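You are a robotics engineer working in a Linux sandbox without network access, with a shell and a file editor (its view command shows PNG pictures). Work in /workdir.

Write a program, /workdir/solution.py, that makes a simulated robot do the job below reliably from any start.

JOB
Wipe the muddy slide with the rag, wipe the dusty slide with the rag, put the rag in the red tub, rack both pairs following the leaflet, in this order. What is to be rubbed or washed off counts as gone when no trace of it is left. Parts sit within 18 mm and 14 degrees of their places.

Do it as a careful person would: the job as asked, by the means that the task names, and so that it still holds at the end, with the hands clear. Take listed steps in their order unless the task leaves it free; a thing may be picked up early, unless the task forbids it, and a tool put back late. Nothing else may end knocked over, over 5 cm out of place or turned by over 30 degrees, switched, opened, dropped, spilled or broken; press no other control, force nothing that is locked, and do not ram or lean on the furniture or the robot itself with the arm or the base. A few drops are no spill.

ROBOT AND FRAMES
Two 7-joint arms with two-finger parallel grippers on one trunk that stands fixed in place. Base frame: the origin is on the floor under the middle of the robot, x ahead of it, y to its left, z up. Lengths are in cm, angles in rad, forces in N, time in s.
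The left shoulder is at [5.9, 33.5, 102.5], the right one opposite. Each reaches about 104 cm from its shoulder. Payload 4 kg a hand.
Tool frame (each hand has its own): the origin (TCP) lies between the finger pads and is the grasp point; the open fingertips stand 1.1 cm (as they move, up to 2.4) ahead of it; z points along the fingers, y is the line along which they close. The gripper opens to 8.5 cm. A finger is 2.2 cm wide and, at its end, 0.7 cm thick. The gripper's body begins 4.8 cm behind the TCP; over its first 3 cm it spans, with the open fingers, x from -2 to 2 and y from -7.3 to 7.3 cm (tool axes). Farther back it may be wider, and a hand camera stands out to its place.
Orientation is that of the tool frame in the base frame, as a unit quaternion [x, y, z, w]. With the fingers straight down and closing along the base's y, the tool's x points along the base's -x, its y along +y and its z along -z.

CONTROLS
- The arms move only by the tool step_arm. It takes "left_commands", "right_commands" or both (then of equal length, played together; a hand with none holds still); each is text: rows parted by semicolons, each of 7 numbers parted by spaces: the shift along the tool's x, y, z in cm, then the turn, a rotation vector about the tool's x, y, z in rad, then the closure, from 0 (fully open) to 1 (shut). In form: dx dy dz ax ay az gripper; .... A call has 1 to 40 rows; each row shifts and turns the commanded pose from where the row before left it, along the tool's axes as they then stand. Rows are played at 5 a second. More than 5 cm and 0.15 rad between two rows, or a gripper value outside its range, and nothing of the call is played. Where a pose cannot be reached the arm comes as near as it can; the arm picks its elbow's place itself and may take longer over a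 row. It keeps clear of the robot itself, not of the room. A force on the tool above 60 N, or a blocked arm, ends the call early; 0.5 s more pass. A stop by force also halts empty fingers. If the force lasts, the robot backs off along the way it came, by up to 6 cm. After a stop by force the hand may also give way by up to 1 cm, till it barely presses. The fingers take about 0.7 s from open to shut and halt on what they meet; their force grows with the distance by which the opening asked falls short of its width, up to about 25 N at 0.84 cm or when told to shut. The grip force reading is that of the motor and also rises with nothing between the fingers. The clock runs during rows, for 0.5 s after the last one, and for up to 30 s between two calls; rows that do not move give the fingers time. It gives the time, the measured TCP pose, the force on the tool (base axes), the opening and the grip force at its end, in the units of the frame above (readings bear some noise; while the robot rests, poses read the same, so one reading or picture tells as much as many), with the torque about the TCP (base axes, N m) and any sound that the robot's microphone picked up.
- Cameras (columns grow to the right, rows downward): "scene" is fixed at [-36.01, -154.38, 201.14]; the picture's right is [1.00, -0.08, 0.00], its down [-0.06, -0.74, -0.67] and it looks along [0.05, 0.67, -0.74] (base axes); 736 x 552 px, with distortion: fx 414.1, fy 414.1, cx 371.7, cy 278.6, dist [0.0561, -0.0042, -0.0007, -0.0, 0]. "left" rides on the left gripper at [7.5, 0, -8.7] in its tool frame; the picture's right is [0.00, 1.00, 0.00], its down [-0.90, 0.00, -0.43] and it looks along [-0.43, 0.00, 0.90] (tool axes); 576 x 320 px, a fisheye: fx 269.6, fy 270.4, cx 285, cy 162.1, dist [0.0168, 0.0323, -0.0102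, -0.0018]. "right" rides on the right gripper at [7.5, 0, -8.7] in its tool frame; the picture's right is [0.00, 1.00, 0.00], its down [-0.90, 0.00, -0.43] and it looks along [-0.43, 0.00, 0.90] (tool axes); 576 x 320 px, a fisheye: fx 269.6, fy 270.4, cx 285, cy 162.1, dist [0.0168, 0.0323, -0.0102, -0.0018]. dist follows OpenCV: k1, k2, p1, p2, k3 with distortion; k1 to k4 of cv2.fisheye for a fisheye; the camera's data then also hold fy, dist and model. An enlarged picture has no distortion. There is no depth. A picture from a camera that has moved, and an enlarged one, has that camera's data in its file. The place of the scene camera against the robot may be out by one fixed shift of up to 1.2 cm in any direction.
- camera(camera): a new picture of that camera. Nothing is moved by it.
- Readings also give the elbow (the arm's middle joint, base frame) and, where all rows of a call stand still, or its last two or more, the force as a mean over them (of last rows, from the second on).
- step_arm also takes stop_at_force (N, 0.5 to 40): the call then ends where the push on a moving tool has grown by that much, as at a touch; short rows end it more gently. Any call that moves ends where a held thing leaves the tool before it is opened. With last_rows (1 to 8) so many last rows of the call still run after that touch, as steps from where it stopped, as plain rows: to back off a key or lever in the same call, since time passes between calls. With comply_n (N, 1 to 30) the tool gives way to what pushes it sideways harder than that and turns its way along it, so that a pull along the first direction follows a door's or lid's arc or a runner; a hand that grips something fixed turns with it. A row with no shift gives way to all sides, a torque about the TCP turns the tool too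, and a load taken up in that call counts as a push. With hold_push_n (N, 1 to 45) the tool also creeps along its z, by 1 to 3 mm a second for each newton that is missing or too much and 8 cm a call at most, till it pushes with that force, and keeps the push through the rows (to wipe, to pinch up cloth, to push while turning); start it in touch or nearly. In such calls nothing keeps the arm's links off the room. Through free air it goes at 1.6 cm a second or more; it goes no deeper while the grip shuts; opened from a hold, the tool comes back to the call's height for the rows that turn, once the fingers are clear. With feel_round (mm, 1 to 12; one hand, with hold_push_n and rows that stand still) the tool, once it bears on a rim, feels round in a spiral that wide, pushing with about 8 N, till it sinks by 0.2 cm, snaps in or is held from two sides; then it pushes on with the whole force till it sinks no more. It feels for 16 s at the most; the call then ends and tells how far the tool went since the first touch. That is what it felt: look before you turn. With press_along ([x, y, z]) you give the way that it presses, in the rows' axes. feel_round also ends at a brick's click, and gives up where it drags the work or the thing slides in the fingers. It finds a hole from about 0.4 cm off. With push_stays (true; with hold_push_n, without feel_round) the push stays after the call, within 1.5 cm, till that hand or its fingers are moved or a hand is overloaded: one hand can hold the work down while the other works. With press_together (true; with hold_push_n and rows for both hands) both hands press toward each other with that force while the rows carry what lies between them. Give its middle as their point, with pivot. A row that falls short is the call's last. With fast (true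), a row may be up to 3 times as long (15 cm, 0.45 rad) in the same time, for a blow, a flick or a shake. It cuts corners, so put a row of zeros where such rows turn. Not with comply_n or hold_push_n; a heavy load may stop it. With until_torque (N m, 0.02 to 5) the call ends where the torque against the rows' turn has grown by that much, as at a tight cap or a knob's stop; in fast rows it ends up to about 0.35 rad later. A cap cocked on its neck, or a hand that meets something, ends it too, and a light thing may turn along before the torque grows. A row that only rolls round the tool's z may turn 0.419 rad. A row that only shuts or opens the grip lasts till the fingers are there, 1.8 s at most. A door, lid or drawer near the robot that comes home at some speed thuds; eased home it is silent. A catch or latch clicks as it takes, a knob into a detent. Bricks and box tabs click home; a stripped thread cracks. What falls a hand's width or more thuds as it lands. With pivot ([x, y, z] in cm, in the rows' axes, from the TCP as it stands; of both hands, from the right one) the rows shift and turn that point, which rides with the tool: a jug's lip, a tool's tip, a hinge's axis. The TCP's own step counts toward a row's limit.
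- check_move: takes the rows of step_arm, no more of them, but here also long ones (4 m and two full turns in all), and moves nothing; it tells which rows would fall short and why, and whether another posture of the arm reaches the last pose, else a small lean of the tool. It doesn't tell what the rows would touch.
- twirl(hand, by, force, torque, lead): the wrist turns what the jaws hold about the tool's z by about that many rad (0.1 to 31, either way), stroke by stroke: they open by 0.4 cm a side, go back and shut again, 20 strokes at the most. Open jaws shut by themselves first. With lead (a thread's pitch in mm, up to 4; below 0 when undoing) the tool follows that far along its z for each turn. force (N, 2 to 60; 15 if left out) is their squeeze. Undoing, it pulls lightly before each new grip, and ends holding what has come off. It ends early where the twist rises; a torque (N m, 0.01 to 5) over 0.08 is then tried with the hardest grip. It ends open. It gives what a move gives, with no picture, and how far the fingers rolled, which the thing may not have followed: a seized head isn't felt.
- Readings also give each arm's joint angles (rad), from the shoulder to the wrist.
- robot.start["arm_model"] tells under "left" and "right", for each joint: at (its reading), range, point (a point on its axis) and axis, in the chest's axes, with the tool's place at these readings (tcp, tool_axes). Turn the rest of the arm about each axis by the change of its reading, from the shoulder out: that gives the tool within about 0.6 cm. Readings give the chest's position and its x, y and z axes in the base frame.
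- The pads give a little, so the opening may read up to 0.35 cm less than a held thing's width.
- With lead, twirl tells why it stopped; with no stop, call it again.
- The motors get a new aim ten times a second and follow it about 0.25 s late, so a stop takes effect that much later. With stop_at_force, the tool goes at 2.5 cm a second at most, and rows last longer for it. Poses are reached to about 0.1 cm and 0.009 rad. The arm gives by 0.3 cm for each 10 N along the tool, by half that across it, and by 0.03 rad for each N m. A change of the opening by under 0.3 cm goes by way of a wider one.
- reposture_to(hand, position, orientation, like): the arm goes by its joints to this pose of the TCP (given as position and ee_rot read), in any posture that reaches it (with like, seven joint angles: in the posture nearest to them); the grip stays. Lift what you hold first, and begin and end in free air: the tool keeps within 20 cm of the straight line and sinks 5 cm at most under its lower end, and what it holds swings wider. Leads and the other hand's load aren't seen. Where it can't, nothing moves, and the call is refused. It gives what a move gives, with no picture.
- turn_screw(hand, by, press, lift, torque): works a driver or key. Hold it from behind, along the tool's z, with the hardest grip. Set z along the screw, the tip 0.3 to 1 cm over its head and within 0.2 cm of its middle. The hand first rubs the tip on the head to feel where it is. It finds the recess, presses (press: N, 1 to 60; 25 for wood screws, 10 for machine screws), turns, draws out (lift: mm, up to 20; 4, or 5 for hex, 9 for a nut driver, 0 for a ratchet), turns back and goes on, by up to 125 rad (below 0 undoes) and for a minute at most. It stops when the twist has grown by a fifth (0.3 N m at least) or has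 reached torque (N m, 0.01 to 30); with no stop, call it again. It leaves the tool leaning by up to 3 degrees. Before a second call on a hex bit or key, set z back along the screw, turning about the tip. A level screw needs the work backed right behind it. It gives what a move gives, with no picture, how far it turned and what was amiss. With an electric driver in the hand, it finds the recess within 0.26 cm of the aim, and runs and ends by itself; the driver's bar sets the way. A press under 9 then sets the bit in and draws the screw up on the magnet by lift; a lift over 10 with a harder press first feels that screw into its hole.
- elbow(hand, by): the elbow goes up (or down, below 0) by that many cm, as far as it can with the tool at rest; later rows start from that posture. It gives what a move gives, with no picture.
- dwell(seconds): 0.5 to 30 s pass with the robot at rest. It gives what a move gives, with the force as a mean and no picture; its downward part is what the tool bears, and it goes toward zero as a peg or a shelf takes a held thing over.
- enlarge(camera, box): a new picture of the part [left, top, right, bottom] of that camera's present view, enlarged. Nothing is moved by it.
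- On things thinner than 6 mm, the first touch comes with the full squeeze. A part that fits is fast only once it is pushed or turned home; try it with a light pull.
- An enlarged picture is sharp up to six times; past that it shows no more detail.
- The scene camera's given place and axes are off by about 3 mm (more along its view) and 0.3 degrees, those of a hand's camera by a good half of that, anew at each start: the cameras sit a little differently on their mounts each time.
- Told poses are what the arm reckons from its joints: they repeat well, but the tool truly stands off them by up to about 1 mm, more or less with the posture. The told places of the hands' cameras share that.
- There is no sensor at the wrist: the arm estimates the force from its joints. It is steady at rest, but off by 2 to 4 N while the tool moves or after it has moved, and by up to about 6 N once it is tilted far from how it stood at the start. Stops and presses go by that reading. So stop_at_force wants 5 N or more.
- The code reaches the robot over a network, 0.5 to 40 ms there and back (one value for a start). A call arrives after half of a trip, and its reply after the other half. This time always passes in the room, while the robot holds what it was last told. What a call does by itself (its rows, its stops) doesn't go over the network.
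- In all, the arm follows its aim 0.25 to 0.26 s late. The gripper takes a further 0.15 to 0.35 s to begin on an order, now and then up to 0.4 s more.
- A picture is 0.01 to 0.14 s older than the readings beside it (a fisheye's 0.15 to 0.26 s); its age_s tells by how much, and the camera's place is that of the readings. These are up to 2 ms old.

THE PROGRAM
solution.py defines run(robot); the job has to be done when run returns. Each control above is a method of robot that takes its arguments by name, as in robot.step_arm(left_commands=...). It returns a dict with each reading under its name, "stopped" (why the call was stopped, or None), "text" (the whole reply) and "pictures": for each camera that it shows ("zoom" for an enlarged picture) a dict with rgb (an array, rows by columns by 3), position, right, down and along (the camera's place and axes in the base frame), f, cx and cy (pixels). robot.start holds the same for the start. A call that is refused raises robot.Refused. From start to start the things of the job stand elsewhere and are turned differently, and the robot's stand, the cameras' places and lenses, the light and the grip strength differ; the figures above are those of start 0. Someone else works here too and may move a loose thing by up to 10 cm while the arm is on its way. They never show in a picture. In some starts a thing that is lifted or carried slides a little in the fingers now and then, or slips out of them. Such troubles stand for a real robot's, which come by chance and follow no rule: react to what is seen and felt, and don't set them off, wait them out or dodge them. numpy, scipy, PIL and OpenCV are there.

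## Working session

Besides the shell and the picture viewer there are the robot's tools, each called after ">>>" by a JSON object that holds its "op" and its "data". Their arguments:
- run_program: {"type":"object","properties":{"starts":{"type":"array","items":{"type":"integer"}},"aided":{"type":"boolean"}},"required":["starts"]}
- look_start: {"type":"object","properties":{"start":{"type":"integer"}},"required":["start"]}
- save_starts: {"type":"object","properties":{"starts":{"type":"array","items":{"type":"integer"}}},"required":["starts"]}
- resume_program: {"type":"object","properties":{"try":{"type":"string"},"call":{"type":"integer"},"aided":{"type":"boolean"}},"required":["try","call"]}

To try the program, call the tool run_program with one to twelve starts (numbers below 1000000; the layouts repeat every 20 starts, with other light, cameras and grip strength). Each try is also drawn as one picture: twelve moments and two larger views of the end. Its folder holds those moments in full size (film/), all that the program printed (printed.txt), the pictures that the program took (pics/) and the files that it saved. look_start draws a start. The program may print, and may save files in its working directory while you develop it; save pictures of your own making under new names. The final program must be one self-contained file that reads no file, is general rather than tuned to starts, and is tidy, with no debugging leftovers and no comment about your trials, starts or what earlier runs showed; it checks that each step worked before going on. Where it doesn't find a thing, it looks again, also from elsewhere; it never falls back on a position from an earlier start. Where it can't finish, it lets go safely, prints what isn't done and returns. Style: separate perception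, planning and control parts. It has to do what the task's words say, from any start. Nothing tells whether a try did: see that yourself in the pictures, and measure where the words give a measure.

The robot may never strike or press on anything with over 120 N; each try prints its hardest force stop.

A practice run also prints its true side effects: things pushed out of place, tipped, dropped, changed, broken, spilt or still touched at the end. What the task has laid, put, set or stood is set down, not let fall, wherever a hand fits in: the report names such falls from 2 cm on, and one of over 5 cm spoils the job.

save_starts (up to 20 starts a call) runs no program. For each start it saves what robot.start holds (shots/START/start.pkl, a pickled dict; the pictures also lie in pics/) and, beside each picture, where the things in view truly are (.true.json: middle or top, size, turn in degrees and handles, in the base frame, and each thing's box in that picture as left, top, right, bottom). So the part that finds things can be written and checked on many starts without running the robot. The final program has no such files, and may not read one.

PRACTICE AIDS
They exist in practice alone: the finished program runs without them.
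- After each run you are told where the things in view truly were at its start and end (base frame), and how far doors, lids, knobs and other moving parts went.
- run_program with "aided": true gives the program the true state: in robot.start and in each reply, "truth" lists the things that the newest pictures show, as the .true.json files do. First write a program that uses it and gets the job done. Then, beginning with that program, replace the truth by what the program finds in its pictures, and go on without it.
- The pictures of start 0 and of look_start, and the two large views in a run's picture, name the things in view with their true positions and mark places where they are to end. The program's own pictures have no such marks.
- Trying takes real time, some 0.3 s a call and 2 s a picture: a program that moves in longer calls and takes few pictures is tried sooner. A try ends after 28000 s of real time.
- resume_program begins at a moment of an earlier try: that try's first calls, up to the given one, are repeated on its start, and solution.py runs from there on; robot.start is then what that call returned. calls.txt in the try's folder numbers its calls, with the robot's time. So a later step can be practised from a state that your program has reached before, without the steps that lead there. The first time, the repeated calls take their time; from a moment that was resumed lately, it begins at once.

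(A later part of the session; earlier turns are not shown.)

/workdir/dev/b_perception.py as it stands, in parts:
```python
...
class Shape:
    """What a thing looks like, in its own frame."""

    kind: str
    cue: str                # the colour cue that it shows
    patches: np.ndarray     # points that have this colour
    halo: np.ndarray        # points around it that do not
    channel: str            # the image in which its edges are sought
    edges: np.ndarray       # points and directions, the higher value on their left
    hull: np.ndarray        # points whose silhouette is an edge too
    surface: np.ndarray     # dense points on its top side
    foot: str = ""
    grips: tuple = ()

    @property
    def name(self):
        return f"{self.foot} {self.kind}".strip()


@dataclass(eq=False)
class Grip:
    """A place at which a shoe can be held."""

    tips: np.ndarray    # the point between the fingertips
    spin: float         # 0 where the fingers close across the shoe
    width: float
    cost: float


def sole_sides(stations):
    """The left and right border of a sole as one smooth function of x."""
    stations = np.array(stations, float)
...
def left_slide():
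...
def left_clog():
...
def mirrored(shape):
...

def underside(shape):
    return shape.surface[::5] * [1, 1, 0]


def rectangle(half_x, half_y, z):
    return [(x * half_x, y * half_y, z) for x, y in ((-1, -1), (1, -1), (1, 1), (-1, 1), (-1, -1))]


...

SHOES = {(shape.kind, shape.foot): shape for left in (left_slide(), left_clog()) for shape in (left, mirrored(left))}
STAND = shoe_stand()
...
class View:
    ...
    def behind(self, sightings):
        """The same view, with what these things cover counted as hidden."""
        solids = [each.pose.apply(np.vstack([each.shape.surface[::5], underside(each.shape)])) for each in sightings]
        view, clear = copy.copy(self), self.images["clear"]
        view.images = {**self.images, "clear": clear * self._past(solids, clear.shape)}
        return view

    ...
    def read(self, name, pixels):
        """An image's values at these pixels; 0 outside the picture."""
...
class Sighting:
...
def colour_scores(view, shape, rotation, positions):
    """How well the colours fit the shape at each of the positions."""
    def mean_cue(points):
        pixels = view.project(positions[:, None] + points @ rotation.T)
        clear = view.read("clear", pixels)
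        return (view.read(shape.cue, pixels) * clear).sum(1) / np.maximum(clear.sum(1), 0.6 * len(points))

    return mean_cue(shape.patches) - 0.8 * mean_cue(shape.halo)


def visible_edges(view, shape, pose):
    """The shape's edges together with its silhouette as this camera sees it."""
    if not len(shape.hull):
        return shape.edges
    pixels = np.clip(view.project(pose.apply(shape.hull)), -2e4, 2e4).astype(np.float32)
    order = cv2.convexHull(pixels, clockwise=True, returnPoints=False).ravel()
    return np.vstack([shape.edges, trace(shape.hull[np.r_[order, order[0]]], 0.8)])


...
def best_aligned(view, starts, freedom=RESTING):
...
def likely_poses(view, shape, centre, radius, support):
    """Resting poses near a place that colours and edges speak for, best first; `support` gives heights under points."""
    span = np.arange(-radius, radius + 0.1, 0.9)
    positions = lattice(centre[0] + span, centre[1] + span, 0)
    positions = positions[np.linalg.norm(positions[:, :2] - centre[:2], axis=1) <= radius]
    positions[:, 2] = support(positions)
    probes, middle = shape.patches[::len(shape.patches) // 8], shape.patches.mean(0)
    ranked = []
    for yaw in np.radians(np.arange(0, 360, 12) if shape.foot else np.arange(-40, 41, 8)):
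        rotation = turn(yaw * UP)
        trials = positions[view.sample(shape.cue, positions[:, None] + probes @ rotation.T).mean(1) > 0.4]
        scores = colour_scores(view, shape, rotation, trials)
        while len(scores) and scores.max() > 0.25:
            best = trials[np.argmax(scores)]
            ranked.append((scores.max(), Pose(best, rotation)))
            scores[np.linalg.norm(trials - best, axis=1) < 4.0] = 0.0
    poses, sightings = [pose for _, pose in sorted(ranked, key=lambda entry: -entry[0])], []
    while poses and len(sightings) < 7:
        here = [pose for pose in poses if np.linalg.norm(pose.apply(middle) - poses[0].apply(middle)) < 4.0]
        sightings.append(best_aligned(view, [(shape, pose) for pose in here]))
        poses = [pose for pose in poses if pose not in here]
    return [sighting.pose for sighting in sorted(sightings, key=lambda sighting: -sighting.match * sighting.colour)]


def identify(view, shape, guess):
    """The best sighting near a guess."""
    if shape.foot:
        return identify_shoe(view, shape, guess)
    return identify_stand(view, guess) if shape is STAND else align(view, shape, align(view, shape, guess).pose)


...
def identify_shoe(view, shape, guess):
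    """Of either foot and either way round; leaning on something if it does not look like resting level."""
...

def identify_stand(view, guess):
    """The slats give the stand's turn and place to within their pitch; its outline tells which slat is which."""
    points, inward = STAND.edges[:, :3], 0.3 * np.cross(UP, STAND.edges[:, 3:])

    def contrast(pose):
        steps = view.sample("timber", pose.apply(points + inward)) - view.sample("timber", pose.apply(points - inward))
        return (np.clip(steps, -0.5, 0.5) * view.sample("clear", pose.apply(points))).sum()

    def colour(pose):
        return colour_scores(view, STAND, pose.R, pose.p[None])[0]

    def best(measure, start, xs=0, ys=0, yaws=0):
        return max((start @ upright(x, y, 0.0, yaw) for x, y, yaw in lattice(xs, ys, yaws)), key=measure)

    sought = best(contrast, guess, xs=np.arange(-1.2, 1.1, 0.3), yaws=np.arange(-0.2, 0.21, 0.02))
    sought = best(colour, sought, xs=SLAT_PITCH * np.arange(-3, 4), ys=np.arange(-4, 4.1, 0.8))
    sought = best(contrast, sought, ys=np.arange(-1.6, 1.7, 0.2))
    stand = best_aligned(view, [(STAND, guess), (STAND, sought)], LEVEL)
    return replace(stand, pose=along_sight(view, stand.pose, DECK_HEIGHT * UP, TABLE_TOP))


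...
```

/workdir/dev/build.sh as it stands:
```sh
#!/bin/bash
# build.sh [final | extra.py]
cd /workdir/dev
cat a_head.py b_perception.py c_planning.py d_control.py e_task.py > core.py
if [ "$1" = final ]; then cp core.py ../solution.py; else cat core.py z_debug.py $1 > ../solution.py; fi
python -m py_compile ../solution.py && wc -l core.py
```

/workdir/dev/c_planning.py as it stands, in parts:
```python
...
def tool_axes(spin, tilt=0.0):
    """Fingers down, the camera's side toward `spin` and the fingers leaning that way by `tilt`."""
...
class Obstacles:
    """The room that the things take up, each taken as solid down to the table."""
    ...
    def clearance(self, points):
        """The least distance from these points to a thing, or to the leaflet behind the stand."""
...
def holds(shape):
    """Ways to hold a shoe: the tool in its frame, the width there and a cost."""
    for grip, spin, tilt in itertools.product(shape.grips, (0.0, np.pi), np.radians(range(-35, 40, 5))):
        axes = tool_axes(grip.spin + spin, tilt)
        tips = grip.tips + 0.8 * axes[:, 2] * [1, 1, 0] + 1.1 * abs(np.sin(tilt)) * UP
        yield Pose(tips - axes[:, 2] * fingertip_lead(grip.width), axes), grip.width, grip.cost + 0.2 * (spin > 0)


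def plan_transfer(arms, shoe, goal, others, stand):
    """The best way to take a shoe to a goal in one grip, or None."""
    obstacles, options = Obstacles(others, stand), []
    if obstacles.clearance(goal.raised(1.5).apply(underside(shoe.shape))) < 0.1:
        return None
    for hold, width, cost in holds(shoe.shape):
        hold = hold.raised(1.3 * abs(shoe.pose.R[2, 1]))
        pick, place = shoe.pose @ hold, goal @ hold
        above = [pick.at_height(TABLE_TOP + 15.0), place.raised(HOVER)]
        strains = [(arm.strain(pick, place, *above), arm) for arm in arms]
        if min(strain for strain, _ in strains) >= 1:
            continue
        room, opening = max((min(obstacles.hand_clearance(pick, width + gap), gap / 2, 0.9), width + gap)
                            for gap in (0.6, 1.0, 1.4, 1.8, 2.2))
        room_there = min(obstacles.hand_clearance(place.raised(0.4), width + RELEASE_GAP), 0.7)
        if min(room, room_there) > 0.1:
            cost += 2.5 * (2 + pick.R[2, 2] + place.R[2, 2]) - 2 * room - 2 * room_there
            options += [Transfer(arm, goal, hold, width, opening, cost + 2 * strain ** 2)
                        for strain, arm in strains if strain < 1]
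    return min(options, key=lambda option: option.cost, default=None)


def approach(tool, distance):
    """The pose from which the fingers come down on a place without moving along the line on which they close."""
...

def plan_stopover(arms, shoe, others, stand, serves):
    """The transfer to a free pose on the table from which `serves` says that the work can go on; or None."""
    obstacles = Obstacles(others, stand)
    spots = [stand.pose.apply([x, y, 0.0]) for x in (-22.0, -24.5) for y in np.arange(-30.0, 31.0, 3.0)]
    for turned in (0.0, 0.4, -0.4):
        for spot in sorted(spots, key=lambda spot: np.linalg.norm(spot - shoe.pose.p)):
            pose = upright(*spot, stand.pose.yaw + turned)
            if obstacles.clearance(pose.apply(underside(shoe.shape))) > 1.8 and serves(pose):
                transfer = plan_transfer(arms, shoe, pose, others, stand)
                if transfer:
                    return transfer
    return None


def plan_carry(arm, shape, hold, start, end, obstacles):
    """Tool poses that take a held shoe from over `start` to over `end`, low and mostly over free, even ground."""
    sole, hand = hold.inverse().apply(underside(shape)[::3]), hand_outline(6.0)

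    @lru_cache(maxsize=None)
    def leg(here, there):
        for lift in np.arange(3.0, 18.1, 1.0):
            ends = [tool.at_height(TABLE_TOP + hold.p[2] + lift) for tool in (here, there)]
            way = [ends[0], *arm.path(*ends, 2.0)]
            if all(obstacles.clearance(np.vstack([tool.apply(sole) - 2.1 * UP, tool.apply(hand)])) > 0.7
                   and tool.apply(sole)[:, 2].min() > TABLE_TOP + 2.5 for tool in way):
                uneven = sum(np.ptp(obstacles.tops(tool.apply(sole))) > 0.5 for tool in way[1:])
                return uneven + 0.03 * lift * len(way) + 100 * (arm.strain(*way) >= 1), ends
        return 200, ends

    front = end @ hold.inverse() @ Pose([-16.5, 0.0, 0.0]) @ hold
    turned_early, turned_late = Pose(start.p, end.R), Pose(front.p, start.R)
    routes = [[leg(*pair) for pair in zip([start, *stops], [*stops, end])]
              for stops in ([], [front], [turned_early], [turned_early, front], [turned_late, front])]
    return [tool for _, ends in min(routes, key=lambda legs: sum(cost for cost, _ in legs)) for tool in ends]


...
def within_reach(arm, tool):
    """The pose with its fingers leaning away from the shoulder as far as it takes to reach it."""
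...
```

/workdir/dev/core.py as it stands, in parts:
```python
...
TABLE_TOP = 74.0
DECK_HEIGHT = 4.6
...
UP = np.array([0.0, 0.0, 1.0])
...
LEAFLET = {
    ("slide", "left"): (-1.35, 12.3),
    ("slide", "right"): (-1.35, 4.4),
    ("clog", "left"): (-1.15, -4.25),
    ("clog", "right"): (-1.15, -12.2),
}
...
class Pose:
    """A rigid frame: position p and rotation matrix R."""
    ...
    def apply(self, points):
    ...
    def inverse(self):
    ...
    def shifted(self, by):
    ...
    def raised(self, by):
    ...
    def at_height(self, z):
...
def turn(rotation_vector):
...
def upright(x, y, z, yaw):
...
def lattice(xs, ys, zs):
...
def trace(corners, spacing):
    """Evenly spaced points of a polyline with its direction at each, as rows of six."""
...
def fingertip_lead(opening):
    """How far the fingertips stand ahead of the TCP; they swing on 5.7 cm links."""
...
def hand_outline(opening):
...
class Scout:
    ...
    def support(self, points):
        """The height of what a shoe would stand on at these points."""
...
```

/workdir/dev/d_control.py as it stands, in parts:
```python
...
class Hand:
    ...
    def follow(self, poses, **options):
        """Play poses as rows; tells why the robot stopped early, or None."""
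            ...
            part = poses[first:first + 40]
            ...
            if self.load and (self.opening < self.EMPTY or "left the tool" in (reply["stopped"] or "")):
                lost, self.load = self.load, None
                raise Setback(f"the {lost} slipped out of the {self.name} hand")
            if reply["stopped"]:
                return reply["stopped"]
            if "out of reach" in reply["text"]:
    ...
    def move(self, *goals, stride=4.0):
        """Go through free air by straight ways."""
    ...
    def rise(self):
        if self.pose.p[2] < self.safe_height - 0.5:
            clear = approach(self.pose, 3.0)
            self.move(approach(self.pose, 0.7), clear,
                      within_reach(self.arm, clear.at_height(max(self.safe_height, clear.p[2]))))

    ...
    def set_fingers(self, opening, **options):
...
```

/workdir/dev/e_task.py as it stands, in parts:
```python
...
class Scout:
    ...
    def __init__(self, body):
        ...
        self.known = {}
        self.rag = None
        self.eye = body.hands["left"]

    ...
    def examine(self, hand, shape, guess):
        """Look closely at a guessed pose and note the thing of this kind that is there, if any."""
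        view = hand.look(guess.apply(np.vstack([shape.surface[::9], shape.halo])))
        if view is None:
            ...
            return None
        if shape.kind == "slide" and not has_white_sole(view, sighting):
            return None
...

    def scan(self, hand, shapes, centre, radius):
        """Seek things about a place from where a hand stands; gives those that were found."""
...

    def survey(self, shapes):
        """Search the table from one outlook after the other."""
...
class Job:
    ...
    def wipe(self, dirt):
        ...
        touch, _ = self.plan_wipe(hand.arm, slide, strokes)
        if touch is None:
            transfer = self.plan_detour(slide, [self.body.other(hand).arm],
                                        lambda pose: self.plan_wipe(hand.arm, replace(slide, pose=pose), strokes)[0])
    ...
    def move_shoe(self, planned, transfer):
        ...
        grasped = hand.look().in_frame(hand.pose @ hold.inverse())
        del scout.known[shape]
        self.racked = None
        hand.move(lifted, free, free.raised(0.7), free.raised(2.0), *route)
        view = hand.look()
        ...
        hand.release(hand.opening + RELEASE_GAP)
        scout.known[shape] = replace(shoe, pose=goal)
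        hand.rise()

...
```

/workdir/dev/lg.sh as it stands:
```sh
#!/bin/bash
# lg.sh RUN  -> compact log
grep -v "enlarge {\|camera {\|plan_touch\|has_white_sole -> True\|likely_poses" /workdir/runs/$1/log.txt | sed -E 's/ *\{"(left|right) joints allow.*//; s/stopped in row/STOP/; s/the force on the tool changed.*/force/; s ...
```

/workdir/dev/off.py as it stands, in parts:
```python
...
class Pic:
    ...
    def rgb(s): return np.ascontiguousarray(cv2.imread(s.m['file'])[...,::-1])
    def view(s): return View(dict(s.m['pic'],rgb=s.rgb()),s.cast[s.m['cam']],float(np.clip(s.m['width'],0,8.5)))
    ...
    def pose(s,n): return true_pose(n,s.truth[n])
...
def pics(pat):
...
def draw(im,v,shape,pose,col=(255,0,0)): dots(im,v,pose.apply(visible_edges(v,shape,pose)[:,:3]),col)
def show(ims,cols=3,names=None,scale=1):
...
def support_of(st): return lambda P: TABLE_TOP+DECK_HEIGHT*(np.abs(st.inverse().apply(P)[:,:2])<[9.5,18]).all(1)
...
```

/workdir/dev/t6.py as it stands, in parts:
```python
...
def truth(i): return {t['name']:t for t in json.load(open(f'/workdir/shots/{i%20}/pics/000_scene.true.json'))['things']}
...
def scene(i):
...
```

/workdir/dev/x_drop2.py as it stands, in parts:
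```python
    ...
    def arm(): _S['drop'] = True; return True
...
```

```bash
cd /workdir/dev && for r in 1 4; do echo == $r; ./lg.sh 012_start$r | grep -n "" | awk '/rack . 3/{f=1} f' | grep -v "identify\|travel/move" | head -42 | cut -c1-170; done; python - <<'EOF'
from off import *
ims=[];names=[]
for r in ('012_start1','012_start4'):
    P=[p for p in pics(r) if 'dist' in p.m['pic'] and p.n>330 and p.m['cam']!='scene']
    P.sort(key=lambda p:np.linalg.norm(np.array(p.m['pic']['position'])-p.truth['left clog']['centre']))
    ims.append(cv2.resize(P[0].rgb(),None,fx=1.4,fy=1.4)); names.append(P[0].name)
show(ims,2,names)
EOF
```

```text
== 1
151: >> rack . 3
152: plan_transfer -> transfer right (-3.30,0.27,2.78 y0.0 s5) w5.68 o7.9 c-1.54
153:96 t156 move/_dropping l 11 (50.08,33.60,101.03 y-0.5 s14) F [-0.2, -0.7, -0.3] w 8.51 0.1 
154:97 t159 move/_dropping r 11 (51.45,3.44,95.80 y38.9 s12) F [-2.5, 0.1, 0.9] w 8.51 0.1 
156: plan_carry -> ((59.27,6.72,80.78 y178.4 s5), (53.12,-5.14,80.78 y-0.0 s5), (53.12,-5.14,84.78 y-0.0 s5), (69.62,-5.15,84.78 y-0.0 s5))
157:99 t161 move/_dropping l 2 (50.00,36.77,100.94 y0.1 s14) F [1.6, -1.1, -0.4] w 8.51 0.0 
158:100 t166 move/_dropping r 24 (59.34,6.79,84.26 y178.4 s5) F [-1.6, 0.7, 0.4] w 7.92 0.0 
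159:101 t168 lower/_dropping r 8 (59.23,6.71,81.27 y178.4 s5) F [-1.0, 1.9, 1.1] w 7.92 0.0 
160: lower -> -0.01
161: align -> [left clog (55.76,7.25,74.00 y178.3 s0) m0.95 s0.95 c0.91 ERR [-0.04 0.05 -0.05] -0.7 tilt 0]
162:103 t171 lower/_dropping r 11 (59.32,6.74,76.71 y178.4 s5) F [1.2, 1.3, 1.5] w 7.92 0.2 
163: lower -> -0.07
164:104 t173 set_fingers/_dropping r 4 (59.28,6.73,76.77 y178.4 s5) F [-0.1, 0.4, 1.5] w 5.72 22.3 
165: TRUTH left clog [57.2, 1.4, 80.4] 57.0 4 
166:106 t178 move/_dropping r 22 (55.08,-1.33,80.81 y57.2 s2) F [-2.0, 1.3, 0.3] w 5.72 22.8 
167: TRUTH left clog [56.6, -3.1, 76.6] 13.0 0 
168:107 t180 move/_dropping r 10 (53.14,-5.19,84.72 y-0.2 s5) F [-1.2, -0.5, -0.3] w 6.97 0.0 
169:DROPPED at row 28 of 39
170:108 t182 move/_dropping r 4 (53.10,-5.10,89.09 y-0.1 s5) F [-0.7, 0.9, -1.2] w 6.97 0.0 
171: >> rack . 3
172: >> survey . (left clog)
173:109 t184 move/_dropping r 7 (50.11,4.92,110.38 y-0.1 s22) F [0.3, 1.6, 0.7] w 8.51 0.0 
175: survey -> None
176:112 t189 move/_dropping r 6 (51.25,-3.30,95.77 y0.1 s12) F [-1.3, 0.7, 0.3] w 8.51 0.1 
180: >> check_stand .
181:117 t192 move/_dropping r 6 (65.87,-1.16,103.57 y-0.3 s22) F [-0.9, -0.1, 1.3] w 8.51 0.0 
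185: check_stand -> None
186: plan_transfer -> transfer left (-3.70,0.27,2.97 y0.0 s25) w5.68 o7.9 c-2.54
187:121 t197 move/_dropping r 11 (50.03,-36.03,100.88 y0.3 s15) F [-0.3, 2.2, 0.0] w 8.51 0.1 
188:122 t200 move/_dropping l 12 (51.54,-4.60,95.76 y12.8 s12) F [1.5, -0.6, -0.9] w 8.51 0.1 
190: plan_carry -> ((52.99,-3.51,84.97 y12.8 s25), (69.45,-5.53,84.97 y-0.1 s25))
191:124 t202 move/_dropping l 5 (53.00,-3.49,84.48 y12.8 s25) F [0.1, -1.6, -0.9] w 7.92 0.1 
192:125 t204 lower/_dropping l 9 (52.96,-3.54,81.41 y13.0 s25) F [0.0, -2.3, 0.1] w 7.92 0.1 
193: lower -> -0.06
194: align -> [left clog (56.71,-2.86,74.00 y12.9 s0) m0.96 s1.00 c0.92 ERR [ 0.11 0.24 -0.05] -0.1 tilt 0]
195:127 t207 lower/_dropping l 11 (53.06,-3.46,77.02 y13.0 s25) F [-0.1, -0.8, -0.4] w 7.92 0.0 
196: lower -> 0.05
197:128 t209 set_fingers/_dropping l 4 (53.06,-3.49,77.06 y13.1 s25) F [-0.2, -0.9, -0.7] w 5.76 22.5 
198: TRUTH left clog [57.0, 0.9, 77.2] -12.0 91 
199:130 t212 move/_dropping l 13 (64.36,-4.71,84.97 y4.2 s25) F [0.1, 0.1, -0.6] w 0.0 18.6 STOP 12 (left hand): the held thing left the tool; the commanded pose is now t
200:131 t213 move/_dropping l 4 (64.12,-4.86,88.99 y4.1 s25) F [-0.7, -1.1, -1.3] w 0.0 18.9 
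201: >> rack . 3
== 4
168: >> rack . 3
169: plan_transfer -> transfer right (-3.30,0.27,2.78 y0.0 s5) w5.68 o7.9 c-3.18
170:108 t180 move/_dropping r 9 (39.34,8.00,95.89 y51.3 s12) F [-0.6, -0.3, -0.7] w 8.52 0.0 
172: plan_carry -> ((45.83,11.78,80.78 y178.1 s5), (43.08,-0.62,80.78 y-0.0 s5), (43.08,-0.62,84.78 y-0.0 s5), (59.58,-0.62,84.78 y-0.0 s5))
173:110 t186 move/_dropping r 22 (45.77,11.87,84.20 y178.2 s5) F [0.1, 0.4, -0.7] w 7.92 0.0 
174:111 t188 lower/_dropping r 8 (45.85,11.74,81.27 y178.2 s5) F [-0.6, 0.3, 1.1] w 7.92 0.0 
175: lower -> -0.01
176: align -> [left clog (42.33,12.09,74.00 y177.7 s0) m0.79 s0.94 c0.92 ERR [-0.37 -0.21 -0.05] -0.3 tilt 0]
177:113 t191 lower/_dropping r 11 (45.85,11.78,76.78 y178.0 s5) F [0.4, 0.2, 0.1] w 7.92 0.0 
178: lower -> 0.00
179:114 t193 set_fingers/_dropping r 4 (45.85,11.85,76.83 y178.1 s5) F [0.4, -0.1, 2.7] w 5.76 23.8 
180: TRUTH left clog [46.3, -1.3, 76.6] 21.0 1 
181: TRUTH right clog [44.2, -9.0, 76.6] -173.0 0 
182:116 t200 move/_dropping r 28 (43.31,0.48,80.88 y14.1 s4) F [-0.1, -0.6, -1.0] w 0.48 21.1 STOP 28 (right hand): the held thing left the tool; the commanded pose is no
183: TRUTH left clog [46.2, -1.2, 84.7] 21.0 1 
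184:117 t202 move/_dropping r 5 (43.28,0.58,88.98 y14.1 s4) F [-1.5, 0.5, -2.2] w 0.48 20.8 
185: >> rack . 3
186: >> survey . (left clog)
187: TRUTH left clog [46.3, 10.9, 76.6] -15.0 166 
188:118 t204 move/_dropping r 7 (49.99,4.99,110.35 y0.1 s22) F [0.0, 0.2, -1.1] w 8.52 0.0 {'heard': 'thud'}
189: TRUTH left clog [46.3, 11.2, 76.7] -16.0 164 
190: TRUTH left clog [46.2, 10.7, 76.6] -14.0 165 
195:124 t215 move/_dropping r 5 (49.97,-5.02,100.98 y0.1 s14) F [0.4, 0.4, -0.7] w 8.52 0.1 
196:125 t218 move/_dropping l 9 (44.47,25.04,111.88 y-0.0 s12) F [-0.1, 0.1, 0.6] w 8.48 0.1 
201:131 t233 move/_dropping r 10 (50.02,-41.02,100.83 y-0.1 s14) F [-0.7, 0.7, -0.8] w 8.52 0.0 
202:132 t236 move/_dropping l 11 (46.34,-11.00,111.83 y-47.6 s12) F [-1.8, -0.1, -0.4] w 8.48 0.2 
207:138 t248 move/_dropping l 10 (63.13,20.03,110.52 y0.1 s22) F [-2.9, -1.8, 0.5] w 8.48 0.1 
212:144 t261 move/_dropping r 8 (63.08,-19.98,110.38 y0.1 s22) F [-0.7, 0.2, 0.5] w 8.52 0.1 
217:150 t272 move/_dropping l 9 (49.57,48.10,111.98 y0.0 s12) F [-0.8, -3.3, 0.7] w 8.48 0.1 
222:156 t283 move/_dropping r 8 (49.47,-39.98,111.74 y-0.3 s12) F [0.2, 1.8, -0.5] w 8.52 0.1 
227: >> rack . 3
228: >> survey . (left clog)
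229:162 t298 move/_dropping r 13 (50.04,5.02,110.34 y-0.1 s22) F [-2.0, 1.1, 0.9] w 8.52 0.1 
234:168 t308 move/_dropping r 5 (50.02,-5.07,100.98 y0.2 s14) F [-1.9, 1.6, 0.7] w 8.52 0.1 
235:169 t310 move/_dropping l 7 (44.45,24.99,111.87 y-0.0 s12) F [-1.4, 0.1, 1.2] w 8.48 0.0 
240:175 t321 move/_dropping r 10 (50.01,-41.00,100.93 y-0.0 s14) F [-0.8, 0.5, 0.9] w 8.52 0.1 
241:176 t324 move/_dropping l 11 (46.22,-11.02,111.90 y-47.8 s12) F [0.1, 0.1, -1.8] w 8.48 0.1 
246:182 t337 move/_dropping l 10 (63.06,20.18,110.37 y0.0 s22) F [-2.3, -1.7, 1.0] w 8.48 0.0 
251:188 t353 move/_dropping r 8 (63.14,-20.02,110.27 y-0.1 s22) F [-0.9, 1.0, 1.0] w 8.52 0.0 
256:194 t366 move/_dropping l 9 (49.44,48.00,111.92 y0.0 s12) F [-0.6, -1.6, -0.3] w 8.48 0.0 
261:200 t381 move/_dropping r 8 (49.52,-40.04,111.87 y0.3 s12) F [-0.7, 1.8, -0.5] w 8.52 0.0 
266: >> rack . 3
```

View /workdir/pics/v.png

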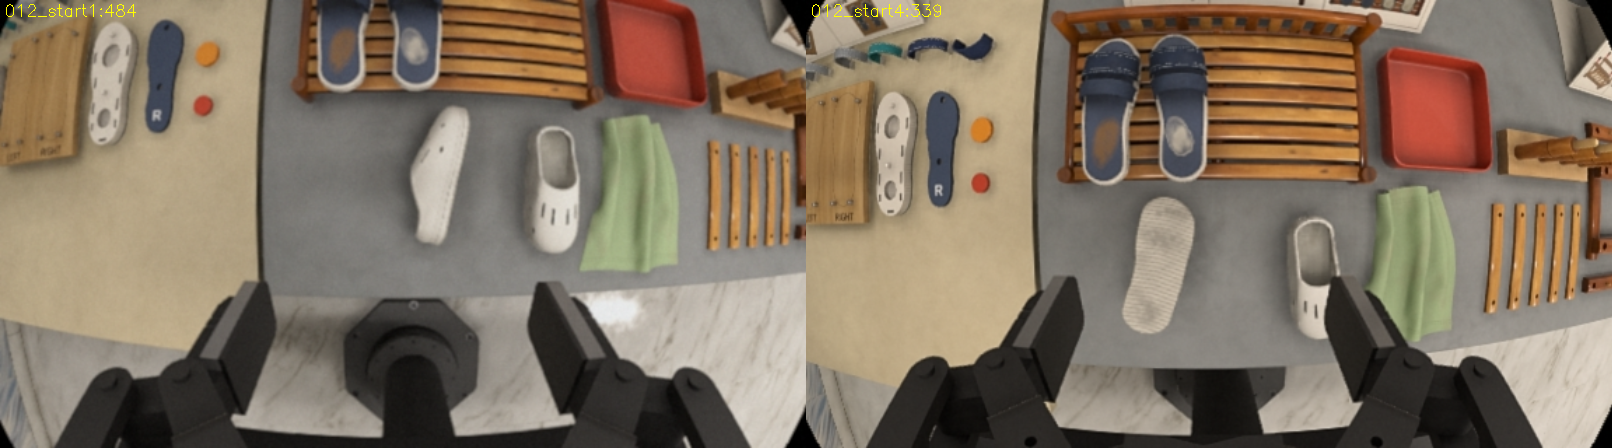

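```bash
cd /workdir/dev && python - <<'EOF'
s=open('b_perception.py').read()
s=s.replace('''    grips: tuple = ()

    @property
    def name(self):
        return f"{self.foot} {self.kind}".strip()
''','''    grips: tuple = ()
    rest: Pose = Pose(np.zeros(3))  # how it lies on a level face
    tumbled: tuple = ()     # the same shoe as it looks lying on a side or on its top

    @property
    def name(self):
        return f"{self.foot} {self.kind}".strip()

    def aspect(self, rotation):
        """The look that it has from above when it is turned so."""
        return max((self, *self.tumbled), key=lambda shape: shape.rest.R[2] @ rotation[2])
''')
s=s.replace('''    width: float
    cost: float


def sole_sides''','''    width: float
    cost: float
    roll: float = 0.0   # 0 where the fingers come from the shoe's top


def sole_sides''')
s=s.replace('''def underside(shape):''','''def with_tumbles(shape, pitch):
    """Add the looks and grips of a fallen shoe; on its top it lies with this pitch."""
    length, half_width, top = np.abs(shape.surface).max(0)
    sole = cv2.convexHull(shape.surface[:, :2].astype(np.float32))[:, 0]
    sole = trace(np.c_[np.vstack([sole, sole[:1]]), np.full(len(sole) + 1, 0.2)], 0.5)[:, :3]
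    whole = replace(shape, edges=np.empty((0, 6)), hull=np.vstack([shape.hull, sole, sole + 1.6 * UP]))
    xs = np.arange(-7.0, 7.1, 1.0)
    if shape.kind == "slide":
        patches, halo = lattice([1, 1.9, 3.8, 4.7, 5.6], 0, [2.8, 3.4, 3.9]), lattice(xs[:7], 0, [3.5, 4.5])
    else:
        patches, halo = lattice(xs, 0, [0.8, 2.2]), lattice([-7, -6, -5, 6, 7], 0, 4.6)
    halo = np.vstack([halo, lattice(xs, 0, [-1, top + 1]), lattice([-length - 1, length + 1], 0, [0.5, 1.5])])
    looks = [replace(whole, patches=patches, halo=halo, rest=Pose((half_width - 0.1) * UP, turn([roll, 0, 0])))
             for roll in (np.pi / 2, -np.pi / 2)]
    over = turn([0, pitch, 0]) @ turn([np.pi, 0, 0])
    looks.append(replace(whole, cue="white", patches=sole[::3] * [0.8, 0.6, 0], halo=sole[::3] * [1.12, 1.3, 0],
                         rest=Pose(-(shape.surface @ over[2]).min() * UP, over)))
    grips = [Grip(np.array([1.3, 1.3 * side, top / 2 - 0.05]), 0.0, top - 0.1, 0.0, side * np.pi / 2)
             for side in (1, -1)]
    grips.append(replace(shape.grips[0], tips=np.r_[shape.grips[0].tips[:2], 2.5], roll=np.pi))
    return replace(shape, tumbled=tuple(looks), grips=(*shape.grips, *grips))


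def underside(shape):''')
s=s.replace('''SHOES = {(shape.kind, shape.foot): shape for left in (left_slide(), left_clog()) for shape in (left, mirrored(left))}''',
'''SHOES = {(shape.kind, shape.foot): with_tumbles(shape, pitch)
         for left, pitch in ((left_slide(), -0.38), (left_clog(), 0.26)) for shape in (left, mirrored(left))}''')
s=s.replace('''    return mean_cue(shape.patches) - 0.8''','''    shape = shape.aspect(rotation)
    return mean_cue(shape.patches) - 0.8''')
s=s.replace('''    if not len(shape.hull):
        return shape.edges''','''    shape = shape.aspect(pose.R)
    if not len(shape.hull):
        return shape.edges''')
s=s.replace("positions[:, 2] = support(positions)","positions[:, 2] = support(positions) + shape.rest.p[2]")
s=s.replace("        rotation = turn(yaw * UP)\n        trials","        rotation = turn(yaw * UP) @ shape.rest.R\n        trials")
s=s.replace('''    if shape.foot:
        return identify_shoe(view, shape, guess)''','''    if shape.foot and shape.aspect(guess.R) is shape:
        return identify_shoe(view, shape, guess)''')
s=s.replace('''    @property
    def score(self):''','''    @property
    def is_tumbled(self):
        return self.shape.aspect(self.pose.R) is not self.shape

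    @property
    def score(self):''')
open('b_perception.py','w').write(s)
EOF
./build.sh; cat > t21.py <<'EOF'
from off import *
np.set_printoptions(suppress=True,linewidth=200)
ims=[];names=[]
for r in ('012_start1','012_start4'):
    P=[p for p in pics(r) if 'dist' in p.m['pic'] and 330<p.n<375 and p.m['cam']!='scene']
    P.sort(key=lambda p:np.linalg.norm(np.array(p.m['pic']['position'])-p.truth['left clog']['centre']))
    for p in P[:3]:
        v=p.view(); sh=SHOES['clog','left']; c=np.array(p.truth['left clog']['centre']); im=p.rgb()
        for k,a in enumerate(sh.tumbled):
            t0=time.time(); G=likely_poses(v,a,np.array([62,5,74.]),40,support_of(p.pose('stand'))); S=[identify(v,sh,g) for g in G[:3]]
            print(p.name,k,'%.1fs'%(time.time()-t0),[(round(np.linalg.norm(s.pose.apply([0,0,2.55])-c),1).item(),round(s.match,2).item(),round(s.colour.item(),2)) for s in S])
            if S: draw(im,v,sh,S[0].pose,[(255,0,0),(0,255,0),(0,0,255)][k])
        ims.append(im); names.append(p.name)
show(ims,3,names)
EOF
python t21.py
```

```text
1589 core.py
012_start1:352 0 1.7s [(0.4, 0.69, 1.0), (31.8, 0.41, 0.71), (18.3, 0.36, 0.77)]
012_start1:352 1 1.7s [(0.4, 0.78, 1.0), (31.8, 0.49, 0.54), (33.0, 0.46, 0.59)]
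012_start1:352 2 3.5s [(31.5, 0.4, 0.83), (32.2, 0.53, 0.49), (0.9, 0.38, 0.66)]
012_start1:372 0 1.2s [(18.7, 0.52, 0.58), (17.6, 0.34, 0.5), (37.4, 0.4, 0.52)]
012_start1:372 1 1.3s [(0.5, 0.9, 0.3), (18.6, 0.43, 0.47), (17.8, 0.38, 0.59)]
012_start1:372 2 1.2s [(0.7, 0.44, 0.71), (13.2, 0.46, 0.57), (34.4, 0.48, 0.43)]
012_start1:366 0 2.2s [(2.4, 0.4, 0.75), (14.7, 0.32, 0.62), (23.9, 0.29, 0.6)]
012_start1:366 1 2.3s [(2.4, 0.38, 0.72), (15.4, 0.27, 0.62), (5.3, 0.45, 0.46)]
012_start1:366 2 3.1s [(15.3, 0.5, 0.76), (0.6, 0.38, 0.81), (44.4, 0.35, 0.68)]
012_start4:339 0 1.9s [(1.0, 0.35, 0.73), (27.7, 0.39, 0.54), (19.7, 0.4, 0.4)]
012_start4:339 1 1.6s [(27.8, 0.47, 0.55), (1.0, 0.38, 0.71), (19.6, 0.42, 0.41)]
012_start4:339 2 1.9s [(0.4, 0.87, 0.85), (27.1, 0.46, 0.87), (19.8, 0.42, 0.68)]
012_start4:346 0 1.7s [(1.2, 0.45, 0.85), (3.3, 0.36, 0.51), (18.7, 0.48, 0.39)]
012_start4:346 1 2.0s [(1.2, 0.51, 0.83), (4.3, 0.38, 0.6), (24.8, 0.29, 0.53)]
012_start4:346 2 2.3s [(0.3, 0.9, 0.9), (0.3, 0.9, 0.9), (25.9, 0.28, 0.33)]
012_start4:359 0 1.7s [(1.1, 0.44, 0.86), (37.8, 0.47, 0.75), (39.9, 0.46, 0.61)]
012_start4:359 1 2.4s [(1.1, 0.51, 0.78), (37.8, 0.47, 0.76), (40.3, 0.4, 0.57)]
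012_start4:359 2 2.9s [(0.3, 0.83, 0.95), (2.3, 0.38, 0.73), (3.4, 0.33, 0.59)]
```

View /workdir/pics/v.png

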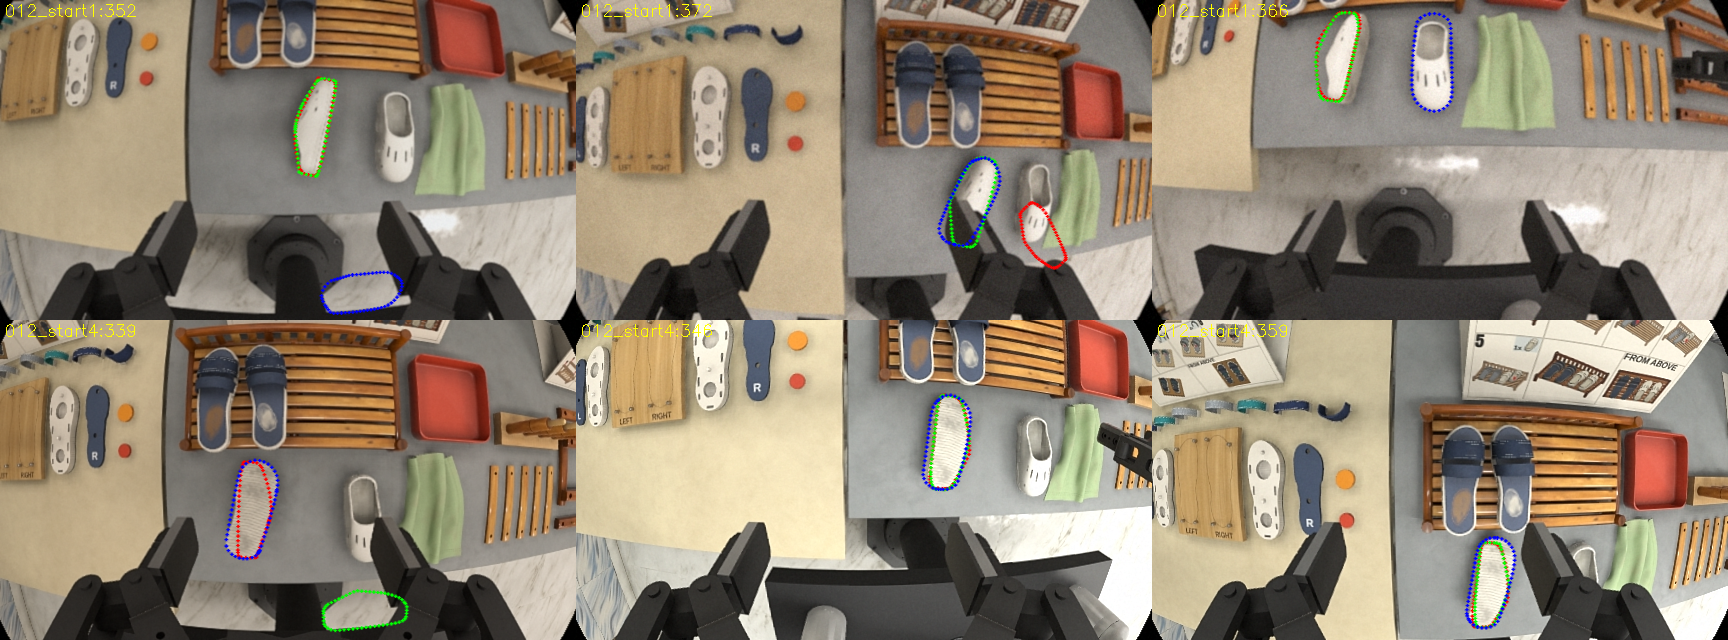

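```bash
cd /workdir/dev && python - <<'EOF'
s=open('b_perception.py').read()
s=s.replace('''    if shape.foot and shape.aspect(guess.R) is shape:
        return identify_shoe(view, shape, guess)''','''    if shape.foot:
        return (identify_shoe if shape.aspect(guess.R) is shape else identify_tumbled)(view, shape, guess)''')
s=s.replace('''def identify_stand(view, guess):''','''def identify_tumbled(view, shape, guess):
    """On either side or on its top, and either way round."""
    support, starts = guess.p[2] - shape.aspect(guess.R).rest.p[2], []
    for look, yaw, shift in itertools.product(shape.tumbled, (0.0, np.pi), lattice([-1, 0, 1], [-0.7, 0, 0.7], 0)):
        middle = upright(*guess.apply(2.5 * UP)[:2], support, guess.yaw + yaw)
        starts.append((shape, middle @ look.rest.shifted(shift - look.rest.apply(2.5 * UP) * [1, 1, 0])))
    return best_aligned(view, starts)


def identify_stand(view, guess):''')
open('b_perception.py','w').write(s)

s=open('c_planning.py').read()
s=s.replace('''        axes = tool_axes(grip.spin + spin, tilt)
        tips = grip.tips + 0.8 * axes[:, 2] * [1, 1, 0] + 1.1 * abs(np.sin(tilt)) * UP
        yield Pose(tips - axes[:, 2] * fingertip_lead(grip.width), axes), grip.width, grip.cost + 0.2 * (spin > 0)
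''','''        axes = tool_axes(grip.spin + spin, tilt)
        tips = 0.8 * axes[:, 2] * [1, 1, 0] + 1.1 * abs(np.sin(tilt)) * UP
        tool = Pose(grip.tips, turn([grip.roll, 0, 0])) @ Pose(tips - axes[:, 2] * fingertip_lead(grip.width), axes)
        yield tool, grip.width, grip.cost + 0.2 * (spin > 0)
''')
s=s.replace('''        hold = hold.raised(1.3 * abs(shoe.pose.R[2, 1]))
''','''        hold = hold @ Pose([0.0, 0.0, -1.3 * abs((shoe.pose @ hold).R[2, 1])])
''')
s=s.replace("        if min(strain for strain, _ in strains) >= 1:\n","        if pick.R[2, 2] > -0.7 or min(strain for strain, _ in strains) >= 1:\n")
a=s.index('def plan_stopover'); b=s.index('def plan_carry')
s=s[:a]+'''def tipping_poses(shoe):
    """Poses on a level face, a hand's roll from how a tumbled shoe lies, from which it tips toward its sole."""
    roll, poses = np.arctan2(shoe.pose.R[2, 1], shoe.pose.R[2, 2]), []
    for left in (2.05, -2.05) if abs(roll) > 2.4 else (0.68 * np.sign(roll),):
        tipped = Pose(np.zeros(3), turn([left, 0.0, 0.0]))
        poses.append(tipped.raised(-tipped.apply(bulk(shoe.shape))[:, 2].min()))
    return poses


def plan_stopover(arms, shoe, others, stand, serves):
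    """The transfer to a free place on the table that `serves` the further work, or rights the shoe; or None."""
    obstacles = Obstacles(others, stand)
    spots = [stand.pose.apply([x, y, 0.0]) for x in (-22.0, -24.5) for y in np.arange(-30.0, 31.0, 3.0)]
    spots.sort(key=lambda spot: np.linalg.norm(spot - shoe.pose.p))
    tips, room = (tipping_poses(shoe), 4.5) if shoe.is_tumbled else ([Pose(np.zeros(3))], 1.8)
    for turned, spot, tip in itertools.product((0.0, 0.4, -0.4, np.pi), spots, tips):
        pose = upright(*spot, stand.pose.yaw + turned)
        if obstacles.clearance(pose.apply(underside(shoe.shape))) > room and (shoe.is_tumbled or serves(pose)):
            transfer = plan_transfer(arms, shoe, pose @ tip, others, stand)
            if transfer:
                return transfer
    return None


'''+s[b:]
s=s.replace("sole, hand = hold.inverse().apply(underside(shape)[::3]), hand_outline(6.0)","shoe, hand = hold.inverse().apply(bulk(shape)[::3]), hand_outline(6.0)").replace("tool.apply(sole)","tool.apply(shoe)")
s=s.replace("ends = [tool.at_height(TABLE_TOP + hold.p[2] + lift) for tool in (here, there)]","ends = [tool.raised(TABLE_TOP + lift - tool.apply(shoe)[:, 2].min()) for tool in (here, there)]")
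s=s.replace(''' > 0.7
                   and tool.apply(shoe)[:, 2].min() > TABLE_TOP + 2.5 for tool in way):''',''' > 0.7
                   for tool in way):''')
open('c_planning.py','w').write(s)

s=open('b_perception.py').read()
s=s.replace('''    return shape.surface[::5] * [1, 1, 0]
''','''    return shape.surface[::5] * [1, 1, 0]


def bulk(shape):
    return np.vstack([shape.surface[::5], underside(shape)])
''')
s=s.replace("each.pose.apply(np.vstack([each.shape.surface[::5], underside(each.shape)]))","each.pose.apply(bulk(each.shape))")
open('b_perception.py','w').write(s)

s=open('d_control.py').read()
s=s.replace('''                lost, self.load = self.load, None
                raise''','''                lost, self.load = self.load, None
                self.set_fingers(0.0)
                self.load = lost if self.opening >= self.EMPTY else None    # they may have caught it again
                raise''')
s=s.replace('''            clear = approach(self.pose, 3.0)
            self.move(approach(self.pose, 0.7), clear,
                      within_reach(self.arm, clear.at_height(max(self.safe_height, clear.p[2]))))''','''            clear = approach(self.pose, np.clip(self.safe_height - self.pose.p[2], 2.5, 6.5))
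            self.move(approach(self.pose, 0.7), approach(self.pose, 2.0), clear,
                      within_reach(self.arm, clear.at_height(max(self.safe_height, clear.p[2]))))''')
open('d_control.py','w').write(s)

s=open('e_task.py').read()
s=s.replace('''        if shape.kind == "slide" and not has_white_sole''','''        if shape.kind == "slide" and not sighting.is_tumbled and not has_white_sole''')
s=s.replace("view = hand.look(guess.apply(np.vstack([shape.surface[::9], shape.halo])))","view = hand.look(guess.apply(np.vstack([shape.surface[::9], shape.aspect(guess.R).halo])))")
a=s.index('    def scan('); b=s.index('    def survey(')
s=s[:a]+'''    def guesses(self, view, shape, centre, radius):
        """Likely poses of a thing about a place; for a shoe that fell, tumbled ones too."""
        support = self.support if shape.foot else lambda points: TABLE_TOP
        yield from likely_poses(view, shape, centre, radius, support)[:4]
        for look in shape.tumbled if shape is self.fallen else ():
            yield from likely_poses(view, look, centre, radius, support)[:2]

    def scan(self, hand, shapes, centre, radius):
        """Seek things about a place from where a hand stands; gives those that were found."""
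        view, found = hand.look(), set()
        for kind in dict.fromkeys(shape.kind for shape in shapes):
            wanted = [shape for shape in shapes if shape.kind == kind]
            for guess in self.guesses(view, wanted[0], centre, radius):
                sighting = self.examine(hand, wanted[0], guess)
                if sighting:
                    found = (found | {sighting.shape}) & set(self.known)
                if found.issuperset(wanted):
                    break
        return found

'''+s[b:]
s=s.replace('''        self.rag = None
        self.eye = body''','''        self.fallen = None  # the shoe that may have tumbled
        self.rag = None
        self.eye = body''')
s=s.replace('''        del scout.known[shape]
        self.racked = None
''','''        del scout.known[shape]
        scout.fallen, self.racked = shape, None
''')
s=s.replace('''        scout.known[shape] = replace(shoe, pose=goal)
        hand.rise()''','''        if not shoe.is_tumbled:
            scout.known[shape], scout.fallen = replace(shoe, pose=goal), None
        hand.rise()''')
s=s.replace("        if touch is None:\n            transfer","        if touch is None or slide.pose.slope > 0.1:\n            transfer")
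open('e_task.py','w').write(s)
EOF
./build.sh; cat > t22.py <<'EOF'
from t6 import *
rng=np.random.default_rng(0)
for i in range(0,20,2):
    out=f'{i}'
    for k in range(4):
        tub,stand,sh=scene(i); L=list(LEAFLET.items())
        for kf,pl in L[:k]: sh[SHOES[kf]].pose=stand.pose@upright(*pl,DECK_HEIGHT,0)
        s=sh.pop(SHOES[L[k][0]]); a=rng.integers(3); s.pose=s.pose@upright(0,0,0,rng.uniform(-.1,.1))@s.shape.tumbled[a].rest; t0=time.time()
        t=plan_transfer(arms,s,stand.pose@upright(*L[k][1],DECK_HEIGHT,0),[tub,*sh.values()],stand); assert t is None or print('direct!',t.cost)is None
        t=plan_stopover(arms,s,[tub,*sh.values()],stand,None)
        out+=f' | a{a} '+(f'{t.arm.name[0]} {stand.pose.inverse().apply(t.goal.p).round()} y{np.degrees(t.goal.yaw):.0f} c{t.cost:.1f}' if t else 'NONE')+f' {time.time()-t0:.0f}s'
    print(out)
EOF
python t22.py; python t6.py | head -4
```

```text
1625 core.py
0 | a2 r [-22. -27.   4.] y0 c-1.7 1s | a1 l [-22.  24.   2.] y0 c-2.3 1s | a0 l [-22.   9.   2.] y0 c-2.0 1s | a0 r [-22. -15.   2.] y0 c-2.0 1s
2 | a1 NONE 9s | a1 l [-24.  21.   2.] y0 c-2.3 1s | a1 l [-22.   9.   2.] y0 c-2.1 1s | a2 r [-22. -12.   4.] y0 c-1.5 1s
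4 | a1 r [-24. -24.   2.] y0 c-1.1 1s | a2 l [-24.  21.   4.] y0 c-1.7 1s | a2 l [-24.   9.   4.] y0 c-1.7 1s | a0 r [-22. -12.   2.] y0 c-2.1 1s
6 | a0 NONE 9s | a0 l [-24.  21.   2.] y0 c-0.8 1s | a0 l [-22.   9.   2.] y0 c-1.8 1s | a0 r [-22. -12.   2.] y0 c-1.8 1s
8 | a0 NONE 6s | a1 l [-24.  24.   2.] y0 c-2.3 1s | a2 l [-22.   9.   4.] y0 c-1.3 1s | a2 r [-22. -12.   4.] y0 c-1.1 1s
10 | a2 l [-22. -24.   4.] y0 c-1.8 1s | a2 l [-24.  21.   4.] y0 c-1.6 1s | a1 l [-22.   9.   2.] y0 c-2.1 1s | a2 r [-22. -12.   4.] y0 c-1.0 1s
12 | a1 NONE 6s | a1 l [-24.  24.   2.] y0 c-2.3 1s | a1 l [-22.   9.   2.] y0 c-2.1 1s | a1 l [-22. -12.   2.] y0 c-1.9 1s
14 | a2 l [-22. -27.   4.] y0 c-1.7 1s | a1 l [-24.  21.   2.] y0 c-2.3 1s | a0 l [-22.   9.   2.] y0 c-2.1 1s | a2 r [-22. -15.   4.] y0 c-1.6 1s
16 | a0 r [-22. -27.   2.] y0 c-1.9 1s | a0 l [-24.  21.   2.] y0 c-1.1 1s | a0 l [-22.   9.   2.] y0 c-2.1 1s | a0 l [-22. -15.   2.] y0 c-2.2 1s
18 | a2 l [-22. -27.   4.] y0 c-1.7 1s | a1 l [-24.  21.   2.] y0 c-2.3 1s | a2 l [-22.   9.   4.] y0 c-1.5 1s | a2 r [-22. -15.   4.] y0 c-1.7 1s
 0 | l s0 t20 g1.8 h[8] 7/8 0.0 | l s0 t30 g2.2 h[12] 14/17 0.0 | STOP [59.  4. 74.] | r s180 t15 g2.2 h[3, 8] 6/35 0.7 3.1s
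 1 | l s0 t10 g2.2 h[8] 7/9 0.0 | r s0 t25 g1.8 h[13] 7/8 0.0 | r s0 t5 g2.2 h[3, 8] 6/33 0.5 | r s180 t20 g2.2 h[12, 8] 17/35 0.4 2.6s
 2 | l s0 t5 g1.8 h[8] 7/8 0.0 | l s0 t0 g2.2 h[13] 7/9 0.1 | l s180 t15 g2.2 h[5, 8] 6/35 0.4 | r s0 t5 g2.2 h[3, 8] 6/33 0.1 2.9s
 3 | l s0 t10 g1.8 h[8] 7/8 0.0 | r s0 t30 g1.8 h[13] 7/8 0.0 | l s180 t15 g2.2 h[3, 8] 6/37 0.2 | r s180 t15 g2.2 h[3, 8] 6/34 0.5 3.5s
```

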